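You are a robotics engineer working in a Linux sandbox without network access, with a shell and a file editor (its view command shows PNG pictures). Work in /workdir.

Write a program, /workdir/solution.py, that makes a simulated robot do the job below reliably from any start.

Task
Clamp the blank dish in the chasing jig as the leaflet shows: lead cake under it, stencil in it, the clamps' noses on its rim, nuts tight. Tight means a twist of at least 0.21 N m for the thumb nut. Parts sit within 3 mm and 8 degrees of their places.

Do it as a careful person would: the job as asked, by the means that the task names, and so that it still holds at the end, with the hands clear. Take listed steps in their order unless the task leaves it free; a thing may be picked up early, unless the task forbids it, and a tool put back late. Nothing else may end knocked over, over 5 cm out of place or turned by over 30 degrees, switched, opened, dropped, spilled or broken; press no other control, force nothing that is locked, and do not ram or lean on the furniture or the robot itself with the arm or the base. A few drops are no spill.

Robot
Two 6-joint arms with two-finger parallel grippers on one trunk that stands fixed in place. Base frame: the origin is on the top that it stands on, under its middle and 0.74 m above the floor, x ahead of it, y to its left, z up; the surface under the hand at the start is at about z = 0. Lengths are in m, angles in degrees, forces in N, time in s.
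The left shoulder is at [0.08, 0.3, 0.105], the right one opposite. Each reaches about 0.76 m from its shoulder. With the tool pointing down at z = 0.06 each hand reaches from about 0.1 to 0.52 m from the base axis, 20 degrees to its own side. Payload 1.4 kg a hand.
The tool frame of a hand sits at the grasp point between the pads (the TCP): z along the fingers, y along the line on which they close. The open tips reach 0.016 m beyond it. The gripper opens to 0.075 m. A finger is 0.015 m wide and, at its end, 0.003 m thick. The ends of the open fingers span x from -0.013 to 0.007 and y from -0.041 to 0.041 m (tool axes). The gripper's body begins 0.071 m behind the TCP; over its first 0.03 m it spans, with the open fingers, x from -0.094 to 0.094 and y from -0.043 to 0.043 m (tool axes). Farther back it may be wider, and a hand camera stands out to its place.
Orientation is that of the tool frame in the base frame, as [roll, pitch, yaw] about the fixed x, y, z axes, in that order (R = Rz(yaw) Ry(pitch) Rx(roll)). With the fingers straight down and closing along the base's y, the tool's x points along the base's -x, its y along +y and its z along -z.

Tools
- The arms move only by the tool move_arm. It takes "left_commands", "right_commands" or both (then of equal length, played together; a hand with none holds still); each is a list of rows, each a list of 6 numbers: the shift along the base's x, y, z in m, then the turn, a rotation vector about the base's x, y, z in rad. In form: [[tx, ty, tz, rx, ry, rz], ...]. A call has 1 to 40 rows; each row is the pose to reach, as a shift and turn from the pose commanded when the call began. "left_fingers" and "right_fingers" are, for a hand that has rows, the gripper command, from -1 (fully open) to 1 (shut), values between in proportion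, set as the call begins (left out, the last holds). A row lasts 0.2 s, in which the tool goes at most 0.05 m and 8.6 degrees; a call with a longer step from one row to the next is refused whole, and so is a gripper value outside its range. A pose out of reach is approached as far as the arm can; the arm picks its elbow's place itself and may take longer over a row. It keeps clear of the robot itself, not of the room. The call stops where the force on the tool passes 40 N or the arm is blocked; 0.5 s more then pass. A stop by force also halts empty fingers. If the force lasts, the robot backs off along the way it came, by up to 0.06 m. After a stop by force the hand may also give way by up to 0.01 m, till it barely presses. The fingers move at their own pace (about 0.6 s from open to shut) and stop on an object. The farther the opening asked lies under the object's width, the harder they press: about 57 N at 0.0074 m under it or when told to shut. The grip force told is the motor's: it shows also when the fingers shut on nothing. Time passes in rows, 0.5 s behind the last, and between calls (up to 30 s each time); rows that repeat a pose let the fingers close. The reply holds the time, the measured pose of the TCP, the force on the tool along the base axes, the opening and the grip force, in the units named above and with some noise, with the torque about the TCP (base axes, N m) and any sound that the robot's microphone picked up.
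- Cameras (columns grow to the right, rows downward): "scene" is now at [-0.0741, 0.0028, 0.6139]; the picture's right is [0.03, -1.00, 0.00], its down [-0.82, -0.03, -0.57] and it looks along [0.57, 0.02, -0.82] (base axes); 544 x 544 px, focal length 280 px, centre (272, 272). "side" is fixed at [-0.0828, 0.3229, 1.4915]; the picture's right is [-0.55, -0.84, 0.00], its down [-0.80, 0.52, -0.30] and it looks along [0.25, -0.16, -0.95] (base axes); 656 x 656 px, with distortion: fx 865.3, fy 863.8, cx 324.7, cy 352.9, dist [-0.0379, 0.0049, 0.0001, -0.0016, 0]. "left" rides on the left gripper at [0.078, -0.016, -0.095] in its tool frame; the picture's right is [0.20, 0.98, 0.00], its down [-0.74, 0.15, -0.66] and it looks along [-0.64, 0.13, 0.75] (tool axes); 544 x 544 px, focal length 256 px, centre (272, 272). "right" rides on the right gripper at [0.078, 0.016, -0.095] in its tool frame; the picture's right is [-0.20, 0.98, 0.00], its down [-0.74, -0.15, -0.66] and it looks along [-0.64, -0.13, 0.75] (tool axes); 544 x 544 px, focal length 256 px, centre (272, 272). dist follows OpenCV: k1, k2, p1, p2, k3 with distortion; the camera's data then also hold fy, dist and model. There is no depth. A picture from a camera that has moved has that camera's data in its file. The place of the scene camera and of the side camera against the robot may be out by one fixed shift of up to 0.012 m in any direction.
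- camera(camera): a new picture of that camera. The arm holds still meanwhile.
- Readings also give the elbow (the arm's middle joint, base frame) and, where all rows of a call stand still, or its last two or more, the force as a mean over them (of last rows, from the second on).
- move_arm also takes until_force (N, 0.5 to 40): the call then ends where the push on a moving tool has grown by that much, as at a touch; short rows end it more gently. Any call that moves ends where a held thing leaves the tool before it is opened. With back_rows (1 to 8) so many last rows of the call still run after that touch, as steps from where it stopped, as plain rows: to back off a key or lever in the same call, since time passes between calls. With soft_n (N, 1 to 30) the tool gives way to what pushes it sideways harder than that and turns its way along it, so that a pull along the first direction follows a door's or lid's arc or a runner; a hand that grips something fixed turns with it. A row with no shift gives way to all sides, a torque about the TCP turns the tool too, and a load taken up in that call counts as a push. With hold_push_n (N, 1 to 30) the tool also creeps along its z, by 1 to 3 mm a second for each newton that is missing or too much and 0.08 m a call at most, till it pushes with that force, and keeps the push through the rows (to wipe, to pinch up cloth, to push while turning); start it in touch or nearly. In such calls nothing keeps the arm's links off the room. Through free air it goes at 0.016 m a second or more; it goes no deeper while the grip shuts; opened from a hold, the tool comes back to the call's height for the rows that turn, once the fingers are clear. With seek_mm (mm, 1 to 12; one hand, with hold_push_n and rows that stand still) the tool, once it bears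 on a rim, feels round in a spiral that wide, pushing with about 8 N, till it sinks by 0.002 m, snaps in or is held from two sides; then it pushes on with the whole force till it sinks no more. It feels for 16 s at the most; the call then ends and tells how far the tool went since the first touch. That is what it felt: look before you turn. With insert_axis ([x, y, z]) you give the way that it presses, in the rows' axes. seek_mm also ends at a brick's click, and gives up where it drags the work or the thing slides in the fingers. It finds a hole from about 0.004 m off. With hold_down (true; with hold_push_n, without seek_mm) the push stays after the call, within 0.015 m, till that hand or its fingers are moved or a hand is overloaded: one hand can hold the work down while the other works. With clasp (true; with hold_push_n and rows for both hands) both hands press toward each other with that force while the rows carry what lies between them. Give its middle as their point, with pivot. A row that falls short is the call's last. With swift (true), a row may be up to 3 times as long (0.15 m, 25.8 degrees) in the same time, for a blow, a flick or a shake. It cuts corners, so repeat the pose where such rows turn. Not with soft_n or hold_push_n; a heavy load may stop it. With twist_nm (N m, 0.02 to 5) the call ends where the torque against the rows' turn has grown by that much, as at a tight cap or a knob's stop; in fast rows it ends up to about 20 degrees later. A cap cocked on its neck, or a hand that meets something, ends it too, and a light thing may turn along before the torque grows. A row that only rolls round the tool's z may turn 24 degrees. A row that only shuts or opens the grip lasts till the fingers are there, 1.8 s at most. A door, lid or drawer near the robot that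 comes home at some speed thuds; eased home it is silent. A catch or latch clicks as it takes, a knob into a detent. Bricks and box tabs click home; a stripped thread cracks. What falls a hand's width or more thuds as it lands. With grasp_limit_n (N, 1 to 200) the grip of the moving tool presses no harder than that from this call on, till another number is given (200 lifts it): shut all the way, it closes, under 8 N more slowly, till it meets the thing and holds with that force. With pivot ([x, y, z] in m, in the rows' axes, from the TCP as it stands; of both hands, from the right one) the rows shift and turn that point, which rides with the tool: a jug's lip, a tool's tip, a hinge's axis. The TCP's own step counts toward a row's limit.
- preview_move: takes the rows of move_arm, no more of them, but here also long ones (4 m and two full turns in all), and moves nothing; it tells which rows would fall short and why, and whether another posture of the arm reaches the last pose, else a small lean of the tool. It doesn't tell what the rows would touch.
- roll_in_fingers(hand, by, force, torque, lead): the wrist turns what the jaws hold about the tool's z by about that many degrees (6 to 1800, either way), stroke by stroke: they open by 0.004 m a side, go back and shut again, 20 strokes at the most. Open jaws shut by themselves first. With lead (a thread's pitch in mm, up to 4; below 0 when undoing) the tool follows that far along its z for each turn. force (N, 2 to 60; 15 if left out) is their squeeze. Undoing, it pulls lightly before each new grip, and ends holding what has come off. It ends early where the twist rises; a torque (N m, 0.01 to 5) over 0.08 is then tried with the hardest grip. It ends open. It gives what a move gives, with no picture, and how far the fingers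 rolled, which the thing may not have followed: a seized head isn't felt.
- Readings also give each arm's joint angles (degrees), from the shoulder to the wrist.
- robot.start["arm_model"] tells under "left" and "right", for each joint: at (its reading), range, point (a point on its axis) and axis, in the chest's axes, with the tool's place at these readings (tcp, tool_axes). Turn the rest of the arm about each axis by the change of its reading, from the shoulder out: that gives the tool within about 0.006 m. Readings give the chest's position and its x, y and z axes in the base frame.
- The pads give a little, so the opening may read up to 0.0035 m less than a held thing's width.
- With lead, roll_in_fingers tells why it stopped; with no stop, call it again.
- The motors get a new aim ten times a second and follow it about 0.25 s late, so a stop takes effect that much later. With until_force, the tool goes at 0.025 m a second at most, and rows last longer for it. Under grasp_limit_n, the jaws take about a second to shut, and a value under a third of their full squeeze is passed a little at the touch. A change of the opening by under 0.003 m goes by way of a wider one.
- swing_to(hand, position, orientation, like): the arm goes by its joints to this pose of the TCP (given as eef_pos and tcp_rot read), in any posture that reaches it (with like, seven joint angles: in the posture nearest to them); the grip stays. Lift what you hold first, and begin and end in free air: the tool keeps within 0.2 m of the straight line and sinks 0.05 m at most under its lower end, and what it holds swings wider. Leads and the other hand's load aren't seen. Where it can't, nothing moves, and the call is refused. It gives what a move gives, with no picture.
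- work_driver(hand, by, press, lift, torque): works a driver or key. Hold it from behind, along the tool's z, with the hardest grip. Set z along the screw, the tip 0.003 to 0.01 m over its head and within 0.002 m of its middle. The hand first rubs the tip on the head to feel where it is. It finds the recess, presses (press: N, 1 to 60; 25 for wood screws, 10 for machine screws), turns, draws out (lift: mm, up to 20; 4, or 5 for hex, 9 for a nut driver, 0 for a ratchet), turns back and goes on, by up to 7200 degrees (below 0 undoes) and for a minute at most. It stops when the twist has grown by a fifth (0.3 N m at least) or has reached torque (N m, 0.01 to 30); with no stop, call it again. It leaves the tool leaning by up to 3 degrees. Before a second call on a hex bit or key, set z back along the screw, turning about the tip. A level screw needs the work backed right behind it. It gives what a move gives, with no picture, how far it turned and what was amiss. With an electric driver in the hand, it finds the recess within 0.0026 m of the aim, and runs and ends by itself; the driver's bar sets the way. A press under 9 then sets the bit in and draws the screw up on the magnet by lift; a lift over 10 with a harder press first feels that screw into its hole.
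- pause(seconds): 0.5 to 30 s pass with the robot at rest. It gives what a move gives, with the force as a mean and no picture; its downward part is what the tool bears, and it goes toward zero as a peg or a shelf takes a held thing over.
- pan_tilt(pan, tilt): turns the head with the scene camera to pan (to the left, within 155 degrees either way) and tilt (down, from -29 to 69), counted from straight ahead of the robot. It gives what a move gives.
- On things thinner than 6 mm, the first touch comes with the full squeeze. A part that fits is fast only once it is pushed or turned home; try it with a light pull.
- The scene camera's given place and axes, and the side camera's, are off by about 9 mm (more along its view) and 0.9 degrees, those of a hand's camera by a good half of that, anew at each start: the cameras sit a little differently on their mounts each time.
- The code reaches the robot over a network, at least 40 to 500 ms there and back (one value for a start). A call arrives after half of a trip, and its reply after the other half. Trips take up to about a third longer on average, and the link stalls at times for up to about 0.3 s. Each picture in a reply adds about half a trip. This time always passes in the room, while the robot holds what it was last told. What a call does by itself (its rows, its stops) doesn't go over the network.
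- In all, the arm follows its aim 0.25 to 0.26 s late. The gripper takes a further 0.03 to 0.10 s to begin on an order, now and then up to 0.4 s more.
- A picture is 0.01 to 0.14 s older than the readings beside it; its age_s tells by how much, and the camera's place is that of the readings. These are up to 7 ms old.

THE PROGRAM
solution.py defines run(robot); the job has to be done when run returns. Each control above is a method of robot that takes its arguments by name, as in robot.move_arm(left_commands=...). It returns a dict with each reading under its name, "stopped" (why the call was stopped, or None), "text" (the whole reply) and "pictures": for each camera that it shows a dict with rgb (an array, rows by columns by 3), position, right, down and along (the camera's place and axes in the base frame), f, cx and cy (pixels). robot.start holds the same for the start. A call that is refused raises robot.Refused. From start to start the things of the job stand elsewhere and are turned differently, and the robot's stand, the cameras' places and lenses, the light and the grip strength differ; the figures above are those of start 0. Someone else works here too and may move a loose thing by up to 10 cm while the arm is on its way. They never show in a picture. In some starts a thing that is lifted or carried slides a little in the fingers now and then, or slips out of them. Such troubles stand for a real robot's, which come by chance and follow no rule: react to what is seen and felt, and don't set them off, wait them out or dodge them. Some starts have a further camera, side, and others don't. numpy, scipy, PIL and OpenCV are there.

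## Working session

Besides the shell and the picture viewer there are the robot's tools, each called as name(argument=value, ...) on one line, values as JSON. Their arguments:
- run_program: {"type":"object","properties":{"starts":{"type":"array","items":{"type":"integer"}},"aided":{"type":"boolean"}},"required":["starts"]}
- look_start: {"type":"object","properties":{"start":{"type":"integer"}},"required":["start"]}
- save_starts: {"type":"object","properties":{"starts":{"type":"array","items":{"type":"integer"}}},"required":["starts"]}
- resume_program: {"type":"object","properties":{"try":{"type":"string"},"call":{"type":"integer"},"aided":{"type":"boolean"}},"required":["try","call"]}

Start 0 reads:
t: 0.0
left_eef_pos: [0.3978, 0.2938, 0.1038]
left_tcp_rot: [-179.2, -0.5, -179.7]
left_contact_force: [0.3, -0.4, 0.9]
left_torque: [0.0, 0.0, 0.02]
left_gripper_width: 0.0748
left_finger_force: 0.0
left_joint angles: [0.5, 25.1, 0.0, 78.8, 76.6, 89.2, 0.9]
left_elbow: [0.1924, 0.2977, 0.3432]
right_eef_pos: [0.3972, -0.2942, 0.1234]
right_tcp_rot: [179.4, -0.9, 179.7]
right_contact_force: [-0.6, -0.4, -0.9]
right_torque: [0.01, -0.01, -0.01]
right_gripper_width: 0.0751
right_finger_force: 0.1
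right_joint angles: [0.6, 25.5, 0.0, 73.8, 81.6, 89.3, 0.8]
right_elbow: [0.1922, -0.2993, 0.3418]
chest position: [0.0001, -0.0001, 0.1051]
chest axes: [[1.0, 0.0, 0.0], [0.0, 1.0, 0.0], [0.0, 0.0, 1.0]]
head pan, tilt: [1.9, 55.2]
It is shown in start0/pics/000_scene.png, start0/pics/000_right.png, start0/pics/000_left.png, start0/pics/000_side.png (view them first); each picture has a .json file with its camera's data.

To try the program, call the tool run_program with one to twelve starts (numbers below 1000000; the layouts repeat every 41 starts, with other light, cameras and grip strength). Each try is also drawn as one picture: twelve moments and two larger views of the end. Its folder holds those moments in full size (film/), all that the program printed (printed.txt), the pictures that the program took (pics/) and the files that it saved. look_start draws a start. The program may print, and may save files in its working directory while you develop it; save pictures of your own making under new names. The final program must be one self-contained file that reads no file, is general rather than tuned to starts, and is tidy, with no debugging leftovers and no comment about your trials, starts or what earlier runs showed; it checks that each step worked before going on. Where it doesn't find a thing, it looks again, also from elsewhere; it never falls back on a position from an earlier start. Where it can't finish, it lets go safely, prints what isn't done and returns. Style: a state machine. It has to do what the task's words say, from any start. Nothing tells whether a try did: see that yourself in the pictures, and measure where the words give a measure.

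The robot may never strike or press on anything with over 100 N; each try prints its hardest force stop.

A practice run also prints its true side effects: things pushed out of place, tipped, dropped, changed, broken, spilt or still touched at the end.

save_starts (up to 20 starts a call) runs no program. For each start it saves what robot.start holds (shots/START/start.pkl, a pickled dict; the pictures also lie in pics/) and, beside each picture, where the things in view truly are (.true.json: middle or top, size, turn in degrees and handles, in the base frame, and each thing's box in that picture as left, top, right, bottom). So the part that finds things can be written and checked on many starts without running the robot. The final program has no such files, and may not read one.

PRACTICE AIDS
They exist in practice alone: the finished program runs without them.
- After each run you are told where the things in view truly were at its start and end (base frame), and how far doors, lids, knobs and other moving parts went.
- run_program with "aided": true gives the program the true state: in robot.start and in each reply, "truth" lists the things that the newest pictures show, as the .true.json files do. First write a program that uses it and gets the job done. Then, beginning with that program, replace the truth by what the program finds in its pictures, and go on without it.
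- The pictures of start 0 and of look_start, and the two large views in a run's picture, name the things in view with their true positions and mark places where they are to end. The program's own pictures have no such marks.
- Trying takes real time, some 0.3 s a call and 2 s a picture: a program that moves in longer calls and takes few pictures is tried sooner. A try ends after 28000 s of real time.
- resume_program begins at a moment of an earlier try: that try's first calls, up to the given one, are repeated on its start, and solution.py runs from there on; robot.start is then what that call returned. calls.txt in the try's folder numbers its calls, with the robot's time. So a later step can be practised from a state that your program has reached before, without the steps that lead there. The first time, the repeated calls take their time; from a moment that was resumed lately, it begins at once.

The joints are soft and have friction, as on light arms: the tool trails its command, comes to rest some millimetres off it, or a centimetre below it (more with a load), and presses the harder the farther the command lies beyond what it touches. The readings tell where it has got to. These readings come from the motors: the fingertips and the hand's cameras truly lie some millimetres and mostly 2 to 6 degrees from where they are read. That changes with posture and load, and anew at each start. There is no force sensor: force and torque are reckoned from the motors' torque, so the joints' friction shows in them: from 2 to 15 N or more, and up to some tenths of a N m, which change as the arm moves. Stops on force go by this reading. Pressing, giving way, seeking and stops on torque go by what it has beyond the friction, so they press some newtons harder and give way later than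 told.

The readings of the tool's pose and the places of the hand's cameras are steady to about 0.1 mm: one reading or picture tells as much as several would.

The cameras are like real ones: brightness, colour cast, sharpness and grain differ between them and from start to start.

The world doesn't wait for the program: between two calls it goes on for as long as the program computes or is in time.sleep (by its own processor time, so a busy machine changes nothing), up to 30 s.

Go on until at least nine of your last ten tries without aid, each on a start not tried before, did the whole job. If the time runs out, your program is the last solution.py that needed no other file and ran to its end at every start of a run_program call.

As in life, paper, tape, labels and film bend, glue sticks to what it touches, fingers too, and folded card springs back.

```bash
cd /workdir; ls -laR . | head -100; nproc; python3 -c "import cv2, numpy, scipy; print(cv2.__version__, numpy.__version__, scipy.__version__)"
```

```text
.:
total 16
drwxr-xr-x  4 agent agent 4096 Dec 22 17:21 .
drwxr-xr-x 22 root  root  4096 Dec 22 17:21 ..
drwxr-xr-x  2 agent agent 4096 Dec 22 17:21 pics
drwxr-xr-x  3 agent agent 4096 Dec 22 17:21 start0

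./pics:
total 8
drwxr-xr-x 2 agent agent 4096 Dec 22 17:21 .
drwxr-xr-x 4 agent agent 4096 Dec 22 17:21 ..

./start0:
total 12
drwxr-xr-x 3 agent agent 4096 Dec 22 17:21 .
drwxr-xr-x 4 agent agent 4096 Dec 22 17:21 ..
drwxr-xr-x 2 agent agent 4096 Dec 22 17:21 pics

./start0/pics:
total 1664
drwxr-xr-x 2 agent agent   4096 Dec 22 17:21 .
drwxr-xr-x 3 agent agent   4096 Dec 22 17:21 ..
-rw-r--r-- 1 agent agent    195 Jan  1  1970 000_left.json
-rw-r--r-- 1 agent agent 335611 Jan  1  1970 000_left.png
-rw-r--r-- 1 agent agent    199 Jan  1  1970 000_right.json
-rw-r--r-- 1 agent agent 354508 Jan  1  1970 000_right.png
-rw-r--r-- 1 agent agent    197 Jan  1  1970 000_scene.json
-rw-r--r-- 1 agent agent 381690 Jan  1  1970 000_scene.png
-rw-r--r-- 1 agent agent    276 Jan  1  1970 000_side.json
-rw-r--r-- 1 agent agent 598988 Jan  1  1970 000_side.png
2
4.12.0 2.3.5 1.16.1
```

View /workdir/start0/pics/000_scene.png

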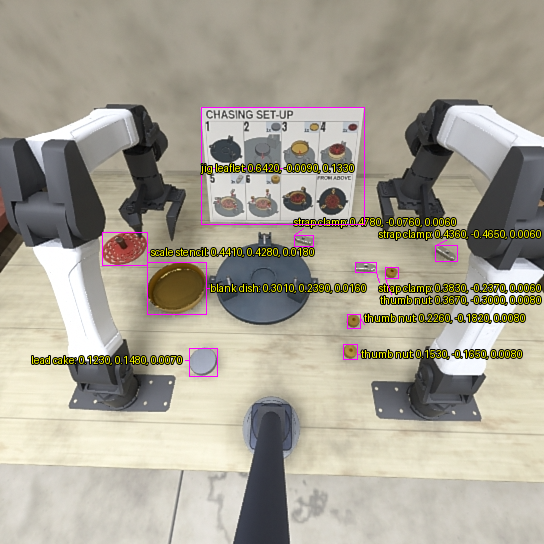

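View /workdir/start0/pics/000_right.png

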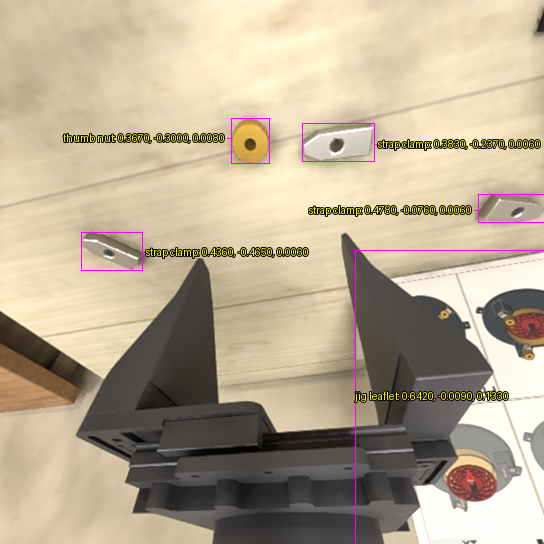

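View /workdir/start0/pics/000_left.png

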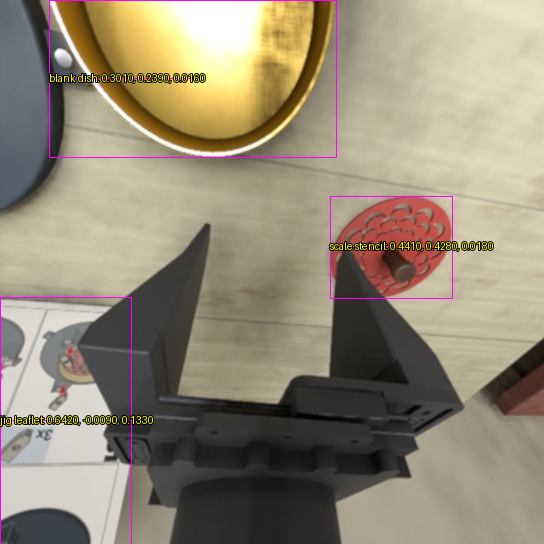

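View /workdir/start0/pics/000_side.png

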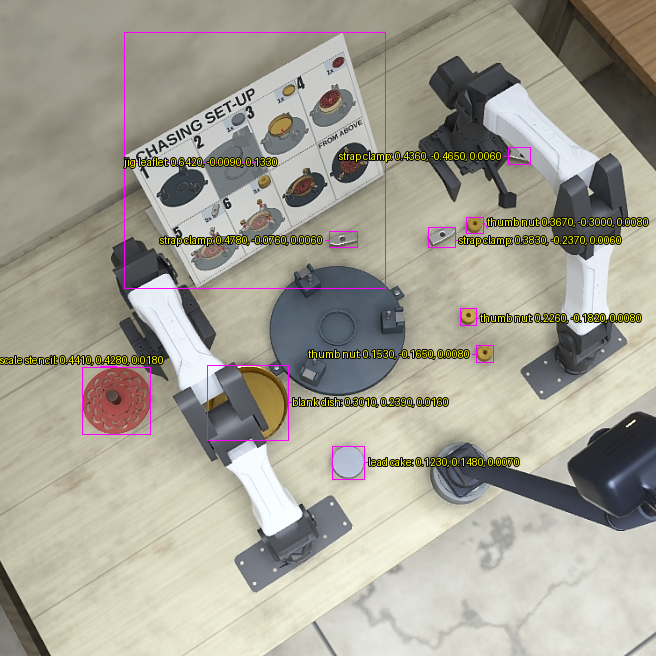

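save_starts(starts=[0,1,2,3,4,5,6,7,8,9,10,11,12,13,14,15,16,17,18,19])

```text
shots/0: start.pkl, pics/000_scene.true.json, pics/000_right.true.json, pics/000_left.true.json, pics/000_side.true.json
shots/1: start.pkl, pics/000_scene.true.json, pics/000_right.true.json, pics/000_left.true.json, pics/000_side.true.json
shots/2: start.pkl, pics/000_scene.true.json, pics/000_right.true.json, pics/000_left.true.json, pics/000_side.true.json
shots/3: start.pkl, pics/000_scene.true.json, pics/000_right.true.json, pics/000_left.true.json, pics/000_side.true.json
shots/4: start.pkl, pics/000_scene.true.json, pics/000_right.true.json, pics/000_left.true.json, pics/000_side.true.json
shots/5: start.pkl, pics/000_scene.true.json, pics/000_right.true.json, pics/000_left.true.json, pics/000_side.true.json
shots/6: start.pkl, pics/000_scene.true.json, pics/000_right.true.json, pics/000_left.true.json, pics/000_side.true.json
shots/7: start.pkl, pics/000_scene.true.json, pics/000_right.true.json, pics/000_left.true.json, pics/000_side.true.json
shots/8: start.pkl, pics/000_scene.true.json, pics/000_right.true.json, pics/000_left.true.json, pics/000_side.true.json
shots/9: start.pkl, pics/000_scene.true.json, pics/000_right.true.json, pics/000_left.true.json, pics/000_side.true.json
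shots/10: start.pkl, pics/000_scene.true.json, pics/000_right.true.json, pics/000_left.true.json, pics/000_side.true.json
shots/11: start.pkl, pics/000_scene.true.json, pics/000_right.true.json, pics/000_left.true.json, pics/000_side.true.json
shots/12: start.pkl, pics/000_scene.true.json, pics/000_right.true.json, pics/000_left.true.json, pics/000_side.true.json
shots/13: start.pkl, pics/000_scene.true.json, pics/000_right.true.json, pics/000_left.true.json, pics/000_side.true.json
shots/14: start.pkl, pics/000_scene.true.json, pics/000_right.true.json, pics/000_left.true.json, pics/000_side.true.json
shots/15: start.pkl, pics/000_scene.true.json, pics/000_right.true.json, pics/000_left.true.json, pics/000_side.true.json
shots/16: start.pkl, pics/000_scene.true.json, pics/000_right.true.json, pics/000_left.true.json, pics/000_side.true.json
shots/17: start.pkl, pics/000_scene.true.json, pics/000_right.true.json, pics/000_left.true.json, pics/000_side.true.json
shots/18: start.pkl, pics/000_scene.true.json, pics/000_right.true.json, pics/000_left.true.json, pics/000_side.true.json
shots/19: start.pkl, pics/000_scene.true.json, pics/000_right.true.json, pics/000_left.true.json, pics/000_side.true.json
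```

```bash
cd /workdir; cat start0/pics/*.json; ls -R shots | head -40
```

```text
{"position": [0.3204, 0.2771, 0.2], "right": [-0.2073, 0.9782, -0.0111], "down": [0.7438, 0.165, 0.6477], "along": [0.6354, 0.1261, -0.7618], "f": 256.5, "cx": 272.0, "cy": 272.0, "age_s": 0.079}{"position": [0.3213, -0.2784, 0.2196], "right": [0.2087, 0.978, 0.0079], "down": [0.7483, -0.1648, 0.6427], "along": [0.6297, -0.1281, -0.7661], "f": 256.5, "cx": 272.0, "cy": 272.0, "age_s": 0.083}{"position": [-0.0741, 0.0028, 0.6139], "right": [0.0324, -0.9995, 0.0], "down": [-0.8212, -0.0266, -0.57], "along": [0.5697, 0.0185, -0.8216], "f": 280.3, "cx": 272.0, "cy": 272.0, "age_s": 0.083}{"position": [-0.0828, 0.3229, 1.4915], "right": [-0.55, -0.8351, 0.0], "down": [-0.797, 0.5249, -0.2988], "along": [0.2495, -0.1643, -0.9543], "f": 865.3, "cx": 324.7, "cy": 352.9, "fy": 863.8, "dist": [-0.0379, 0.0049, 0.0001, -0.0016, 0], "model": "radial", "age_s": 0.084}shots:
0
1
10
11
12
13
14
15
16
17
18
19
2
3
4
5
6
7
8
9

shots/0:
pics
start.pkl

shots/0/pics:
000_left.json
000_left.png
000_left.true.json
000_right.json
000_right.png
000_right.true.json
000_scene.json
000_scene.png
000_scene.true.json
000_side.json
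000_side.png
000_side.true.json
```

save_starts(starts=[20,21,22,23,24,25,26,27,28,29,30])

```text
shots/20: start.pkl, pics/000_scene.true.json, pics/000_right.true.json, pics/000_left.true.json, pics/000_side.true.json
shots/21: start.pkl, pics/000_scene.true.json, pics/000_right.true.json, pics/000_left.true.json, pics/000_side.true.json
shots/22: start.pkl, pics/000_scene.true.json, pics/000_right.true.json, pics/000_left.true.json, pics/000_side.true.json
shots/23: start.pkl, pics/000_scene.true.json, pics/000_right.true.json, pics/000_left.true.json, pics/000_side.true.json
shots/24: start.pkl, pics/000_scene.true.json, pics/000_right.true.json, pics/000_left.true.json, pics/000_side.true.json
shots/25: start.pkl, pics/000_scene.true.json, pics/000_right.true.json, pics/000_left.true.json, pics/000_side.true.json
shots/26: start.pkl, pics/000_scene.true.json, pics/000_right.true.json, pics/000_left.true.json, pics/000_side.true.json
shots/27: start.pkl, pics/000_scene.true.json, pics/000_right.true.json, pics/000_left.true.json, pics/000_side.true.json
shots/28: start.pkl, pics/000_scene.true.json, pics/000_right.true.json, pics/000_left.true.json, pics/000_side.true.json
shots/29: start.pkl, pics/000_scene.true.json, pics/000_right.true.json, pics/000_left.true.json, pics/000_side.true.json
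shots/30: start.pkl, pics/000_scene.true.json, pics/000_right.true.json, pics/000_left.true.json, pics/000_side.true.json
```

```bash
cd /workdir; cat shots/0/pics/000_scene.true.json; echo; cat shots/0/pics/000_side.true.json; echo; python3 -c "
import pickle, pprint
s=pickle.load(open('shots/0/start.pkl','rb'))
for k,v in s.items():
    if k=='pictures':
        for c,p in v.items(): print(c,{a:(b if a!='rgb' else b.shape) for a,b in p.items()})
    else: print(k, repr(v))
"
```

```text
{"time_s": 0.0, "things": [{"name": "lead cake", "centre": [0.123, 0.148, 0.007], "size": [0.056, 0.056, 0.014], "yaw": -20.0, "tilt": 0, "foot_top_z": [0.0, 0.014], "box": [189, 348, 217, 376]}, {"name": "blank dish", "centre": [0.301, 0.239, 0.016], "size": [0.14, 0.138, 0.031], "yaw": -6.0, "tilt": 0, "foot_top_z": [0.0, 0.031], "box": [147, 262, 206, 314]}, {"name": "scale stencil", "centre": [0.441, 0.428, 0.018], "size": [0.121, 0.121, 0.036], "yaw": 103.0, "tilt": 0, "foot_top_z": [0.0, 0.036], "box": [102, 232, 147, 265]}, {"name": "strap clamp", "centre": [0.436, -0.465, 0.006], "size": [0.051, 0.02, 0.012], "yaw": 40.0, "tilt": 0, "foot_top_z": [0.0, 0.012], "box": [435, 245, 457, 261]}, {"name": "strap clamp", "centre": [0.478, -0.076, 0.006], "size": [0.051, 0.02, 0.012], "yaw": -109.0, "tilt": 0, "foot_top_z": [0.0, 0.012], "box": [294, 235, 313, 246]}, {"name": "strap clamp", "centre": [0.383, -0.237, 0.006], "size": [0.051, 0.02, 0.012], "yaw": 84.0, "tilt": 0, "foot_top_z": [0.0, 0.012], "box": [355, 262, 376, 272]}, {"name": "thumb nut", "centre": [0.226, -0.182, 0.008], "size": [0.028, 0.028, 0.015], "yaw": -37.0, "tilt": 0, "foot_top_z": [0.0, 0.015], "box": [347, 314, 360, 328]}, {"name": "thumb nut", "centre": [0.153, -0.165, 0.008], "size": [0.028, 0.028, 0.015],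 "yaw": -178.0, "tilt": 0, "foot_top_z": [0.0, 0.015], "box": [343, 344, 357, 359]}, {"name": "thumb nut", "centre": [0.367, -0.3, 0.008], "size": [0.028, 0.028, 0.015], "yaw": 92.0, "tilt": 0, "foot_top_z": [0.0, 0.015], "box": [385, 267, 398, 278]}, {"name": "jig leaflet", "centre": [0.642, -0.009, 0.133], "size": [0.42, 0.193, 0.265], "yaw": -89.0, "tilt": 0, "foot_top_z": [0.0, 0.265], "box": [201, 107, 364, 224]}]}
{"time_s": 0.0, "things": [{"name": "lead cake", "centre": [0.123, 0.148, 0.007], "size": [0.056, 0.056, 0.014], "yaw": -20.0, "tilt": 0, "foot_top_z": [0.0, 0.014], "box": [332, 446, 364, 479]}, {"name": "blank dish", "centre": [0.301, 0.239, 0.016], "size": [0.14, 0.138, 0.031], "yaw": -6.0, "tilt": 0, "foot_top_z": [0.0, 0.031], "box": [207, 365, 288, 440]}, {"name": "scale stencil", "centre": [0.441, 0.428, 0.018], "size": [0.121, 0.121, 0.036], "yaw": 103.0, "tilt": 0, "foot_top_z": [0.0, 0.036], "box": [82, 367, 150, 434]}, {"name": "strap clamp", "centre": [0.436, -0.465, 0.006], "size": [0.051, 0.02, 0.012], "yaw": 40.0, "tilt": 0, "foot_top_z": [0.0, 0.012], "box": [508, 147, 530, 164]}, {"name": "strap clamp", "centre": [0.478, -0.076, 0.006], "size": [0.051, 0.02, 0.012], "yaw": -109.0, "tilt": 0, "foot_top_z": [0.0, 0.012], "box": [329, 231, 357, 247]}, {"name": "strap clamp", "centre": [0.383, -0.237, 0.006], "size": [0.051, 0.02, 0.012], "yaw": 84.0, "tilt": 0, "foot_top_z": [0.0, 0.012], "box": [428, 227, 455, 247]}, {"name": "thumb nut", "centre": [0.226, -0.182, 0.008], "size": [0.028, 0.028, 0.015], "yaw": -37.0, "tilt": 0, "foot_top_z": [0.0, 0.015], "box": [460, 308, 476, 325]}, {"name": "thumb nut", "centre": [0.153, -0.165, 0.008], "size": [0.028, 0.028, 0.015], "yaw": -178.0, "tilt": 0, "foot_top_z": [0.0, 0.015], "box": [476, 345,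 493, 362]}, {"name": "thumb nut", "centre": [0.367, -0.3, 0.008], "size": [0.028, 0.028, 0.015], "yaw": 92.0, "tilt": 0, "foot_top_z": [0.0, 0.015], "box": [466, 217, 483, 233]}, {"name": "jig leaflet", "centre": [0.642, -0.009, 0.133], "size": [0.42, 0.193, 0.265], "yaw": -89.0, "tilt": 0, "foot_top_z": [0.0, 0.265], "box": [124, 32, 385, 288]}]}
stopped None
text 't: 0.0\nleft_eef_pos: [0.3978, 0.2938, 0.1038]\nleft_tcp_rot: [-179.2, -0.5, -179.7]\nleft_contact_force: [0.3, -0.4, 0.9]\nleft_torque: [0.0, 0.0, 0.02]\nleft_gripper_width: 0.0748\nleft_finger_force: 0.0\nleft_joint angles: [0.5, 25.1, 0.0, 78.8, 76.6, 89.2, 0.9]\nleft_elbow: [0.1924, 0.2977, 0.3432]\nright_eef_pos: [0.3972, -0.2942, 0.1234]\nright_tcp_rot: [179.4, -0.9, 179.7]\nright_contact_force: [-0.6, -0.4, -0.9]\nright_torque: [0.01, -0.01, -0.01]\nright_gripper_width: 0.0751\nright_finger_force: 0.1\nright_joint angles: [0.6, 25.5, 0.0, 73.8, 81.6, 89.3, 0.8]\nright_elbow: [0.1922, -0.2993, 0.3418]\nchest position: [0.0001, -0.0001, 0.1051]\nchest axes: [[1.0, 0.0, 0.0], [0.0, 1.0, 0.0], [0.0, 0.0, 1.0]]\nhead pan, tilt: [1.9, 55.2]'
t 0.0
left_eef_pos [0.3978, 0.2938, 0.1038]
left_tcp_rot [-179.2, -0.5, -179.7]
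left_contact_force [0.3, -0.4, 0.9]
left_torque [0.0, 0.0, 0.02]
left_gripper_width 0.0748
left_finger_force 0.0
left_joint angles [0.5, 25.1, 0.0, 78.8, 76.6, 89.2, 0.9]
left_elbow [0.1924, 0.2977, 0.3432]
right_eef_pos [0.3972, -0.2942, 0.1234]
right_tcp_rot [179.4, -0.9, 179.7]
right_contact_force [-0.6, -0.4, -0.9]
right_torque [0.01, -0.01, -0.01]
right_gripper_width 0.0751
right_finger_force 0.1
right_joint angles [0.6, 25.5, 0.0, 73.8, 81.6, 89.3, 0.8]
right_elbow [0.1922, -0.2993, 0.3418]
chest position [0.0001, -0.0001, 0.1051]
chest axes [[1.0, 0.0, 0.0], [0.0, 1.0, 0.0], [0.0, 0.0, 1.0]]
head pan, tilt [1.9, 55.2]
scene {'position': array([-0.0741,  0.0028,  0.6139]), 'right': array([ 0.0324, -0.9995,  0.    ]), 'down': array([-0.8212, -0.0266, -0.57  ]), 'along': array([ 0.5697,  0.0185, -0.8216]), 'f': 280.3, 'cx': 272.0, 'cy': 272.0, 'age_s': 0.083, 'rgb': (544, 544, 3)}
right {'position': array([ 0.3213, -0.2784,  0.2196]), 'right': array([0.2087, 0.978 , 0.0079]), 'down': array([ 0.7483, -0.1648,  0.6427]), 'along': array([ 0.6297, -0.1281, -0.7661]), 'f': 256.5, 'cx': 272.0, 'cy': 272.0, 'age_s': 0.083, 'rgb': (544, 544, 3)}
left {'position': array([0.3204, 0.2771, 0.2   ]), 'right': array([-0.2073,  0.9782, -0.0111]), 'down': array([0.7438, 0.165 , 0.6477]), 'along': array([ 0.6354,  0.1261, -0.7618]), 'f': 256.5, 'cx': 272.0, 'cy': 272.0, 'age_s': 0.079, 'rgb': (544, 544, 3)}
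side {'position': array([-0.0828,  0.3229,  1.4915]), 'right': array([-0.55  , -0.8351,  0.    ]), 'down': array([-0.797 ,  0.5249, -0.2988]), 'along': array([ 0.2495, -0.1643, -0.9543]), 'f': 865.3, 'cx': 324.7, 'cy': 352.9, 'fy': 863.8, 'dist': array([-0.0379,  0.0049,  0.0001, -0.0016,  0.    ]), 'model': 'radial', 'age_s': 0.084, 'rgb': (656, 656, 3)}
arm_model {'left': {'at': [0.55, 25.07, 0.0, 78.8, 76.65, 89.22, 0.87], 'range': [[-148.0, 173.0], [-88.0, 118.0], [0.0, 0.0], [2.0, 175.0], [-88.0, 88.0], [2.0, 178.0], [-118.0, 118.0]], 'point': [[0.06, 0.3, -0.0409], [0.08, 0.2998, 0.0], [0.08, 0.2998, 0.0], [0.1919, 0.2987, 0.2392], [0.4441, 0.2963, 0.2387], [0.4829, 0.296, 0.1643], [0.4431, 0.2959, 0.1294]], 'axis': [[0.0, 0.0, -1.0], [0.0096, 1.0, 0.0], [0.0, 0.0, 0.0], [0.0096, 1.0, 0.0], [0.0096, 1.0, 0.0], [0.9999, -0.0096, -0.009], [0.0091, 0.0135, 0.9999]], 'slides': [False, False, False, False, False, False, False], 'tcp': [0.3979, 0.2938, -0.0012], 'tool_axes': [[-0.9999, -0.0057, 0.0092], [-0.0058, 0.9999, -0.0135], [-0.0091, -0.0135, -0.9999]]}, 'right': {'at': [0.55, 25.5, 0.0, 73.8, 81.6, 89.35, 0.81], 'range': [[-148.0, 173.0], [-88.0, 118.0], [0.0, 0.0], [2.0, 175.0], [-88.0, 88.0], [2.0, 178.0], [-118.0, 118.0]], 'point': [[0.06, -0.3, -0.0409], [0.08, -0.2998, 0.0], [0.08, -0.2998, 0.0], [0.1937, -0.2987, 0.2383], [0.4451, -0.2963, 0.2579], [0.4834, -0.2959, 0.1833], [0.4434, -0.2959, 0.1486]], 'axis': [[0.0, 0.0, 1.0], [-0.0096, 1.0, 0.0], [0.0, 0.0, 0.0], [-0.0096, 1.0, 0.0], [-0.0096, 1.0, 0.0], [-0.9998, -0.0096, 0.0158], [-0.0159, 0.0112, -0.9998]], 'slides': [False, False, False, False, False, False, False], 'tcp': [0.3973, -0.2942, 0.0184], 'tool_axes': [[-0.9999, 0.0045, 0.016], [0.0047, 0.9999, 0.0112], [-0.0159, 0.0112, -0.9998]]}}
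```

```bash
cd /workdir; mkdir -p v tools; cat > tools/montage.py <<'E'
import sys, cv2, numpy as np
def montage(imgs, cols, out, scale=1.0, labels=None):
    h=max(i.shape[0] for i in imgs); w=max(i.shape[1] for i in imgs)
    rows=(len(imgs)+cols-1)//cols
    M=np.zeros((rows*h,cols*w,3),np.uint8)
    for k,i in enumerate(imgs):
        i=i.copy()
        if labels: cv2.putText(i,str(labels[k]),(4,16),0,0.55,(0,0,255),2)
        M[(k//cols)*h:(k//cols)*h+i.shape[0],(k%cols)*w:(k%cols)*w+i.shape[1]]=i
    if scale!=1: M=cv2.resize(M,None,fx=scale,fy=scale,interpolation=cv2.INTER_AREA if scale<1 else cv2.INTER_CUBIC)
    cv2.imwrite(out,M)
if __name__=='__main__':
    out=sys.argv[1]; cols=int(sys.argv[2]); sc=float(sys.argv[3])
    fs=sys.argv[4:]
    montage([cv2.imread(f) for f in fs],cols,out,sc,[f.split('/')[-1][:-4] for f in fs])
E
python3 - <<'E'
import sys; sys.path.insert(0,'tools')
from montage import *
ims=[cv2.imread(f'shots/{i}/pics/000_scene.png')[80:440] for i in range(12)]
montage(ims,3,'v/a.png',1.0,list(range(12)))
im=cv2.imread('shots/0/pics/000_side.png')[20:420,100:440]
cv2.imwrite('v/b.png',cv2.resize(im,None,fx=3.5,fy=3.5,interpolation=cv2.INTER_CUBIC))
E
```

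```text
(no output)
```

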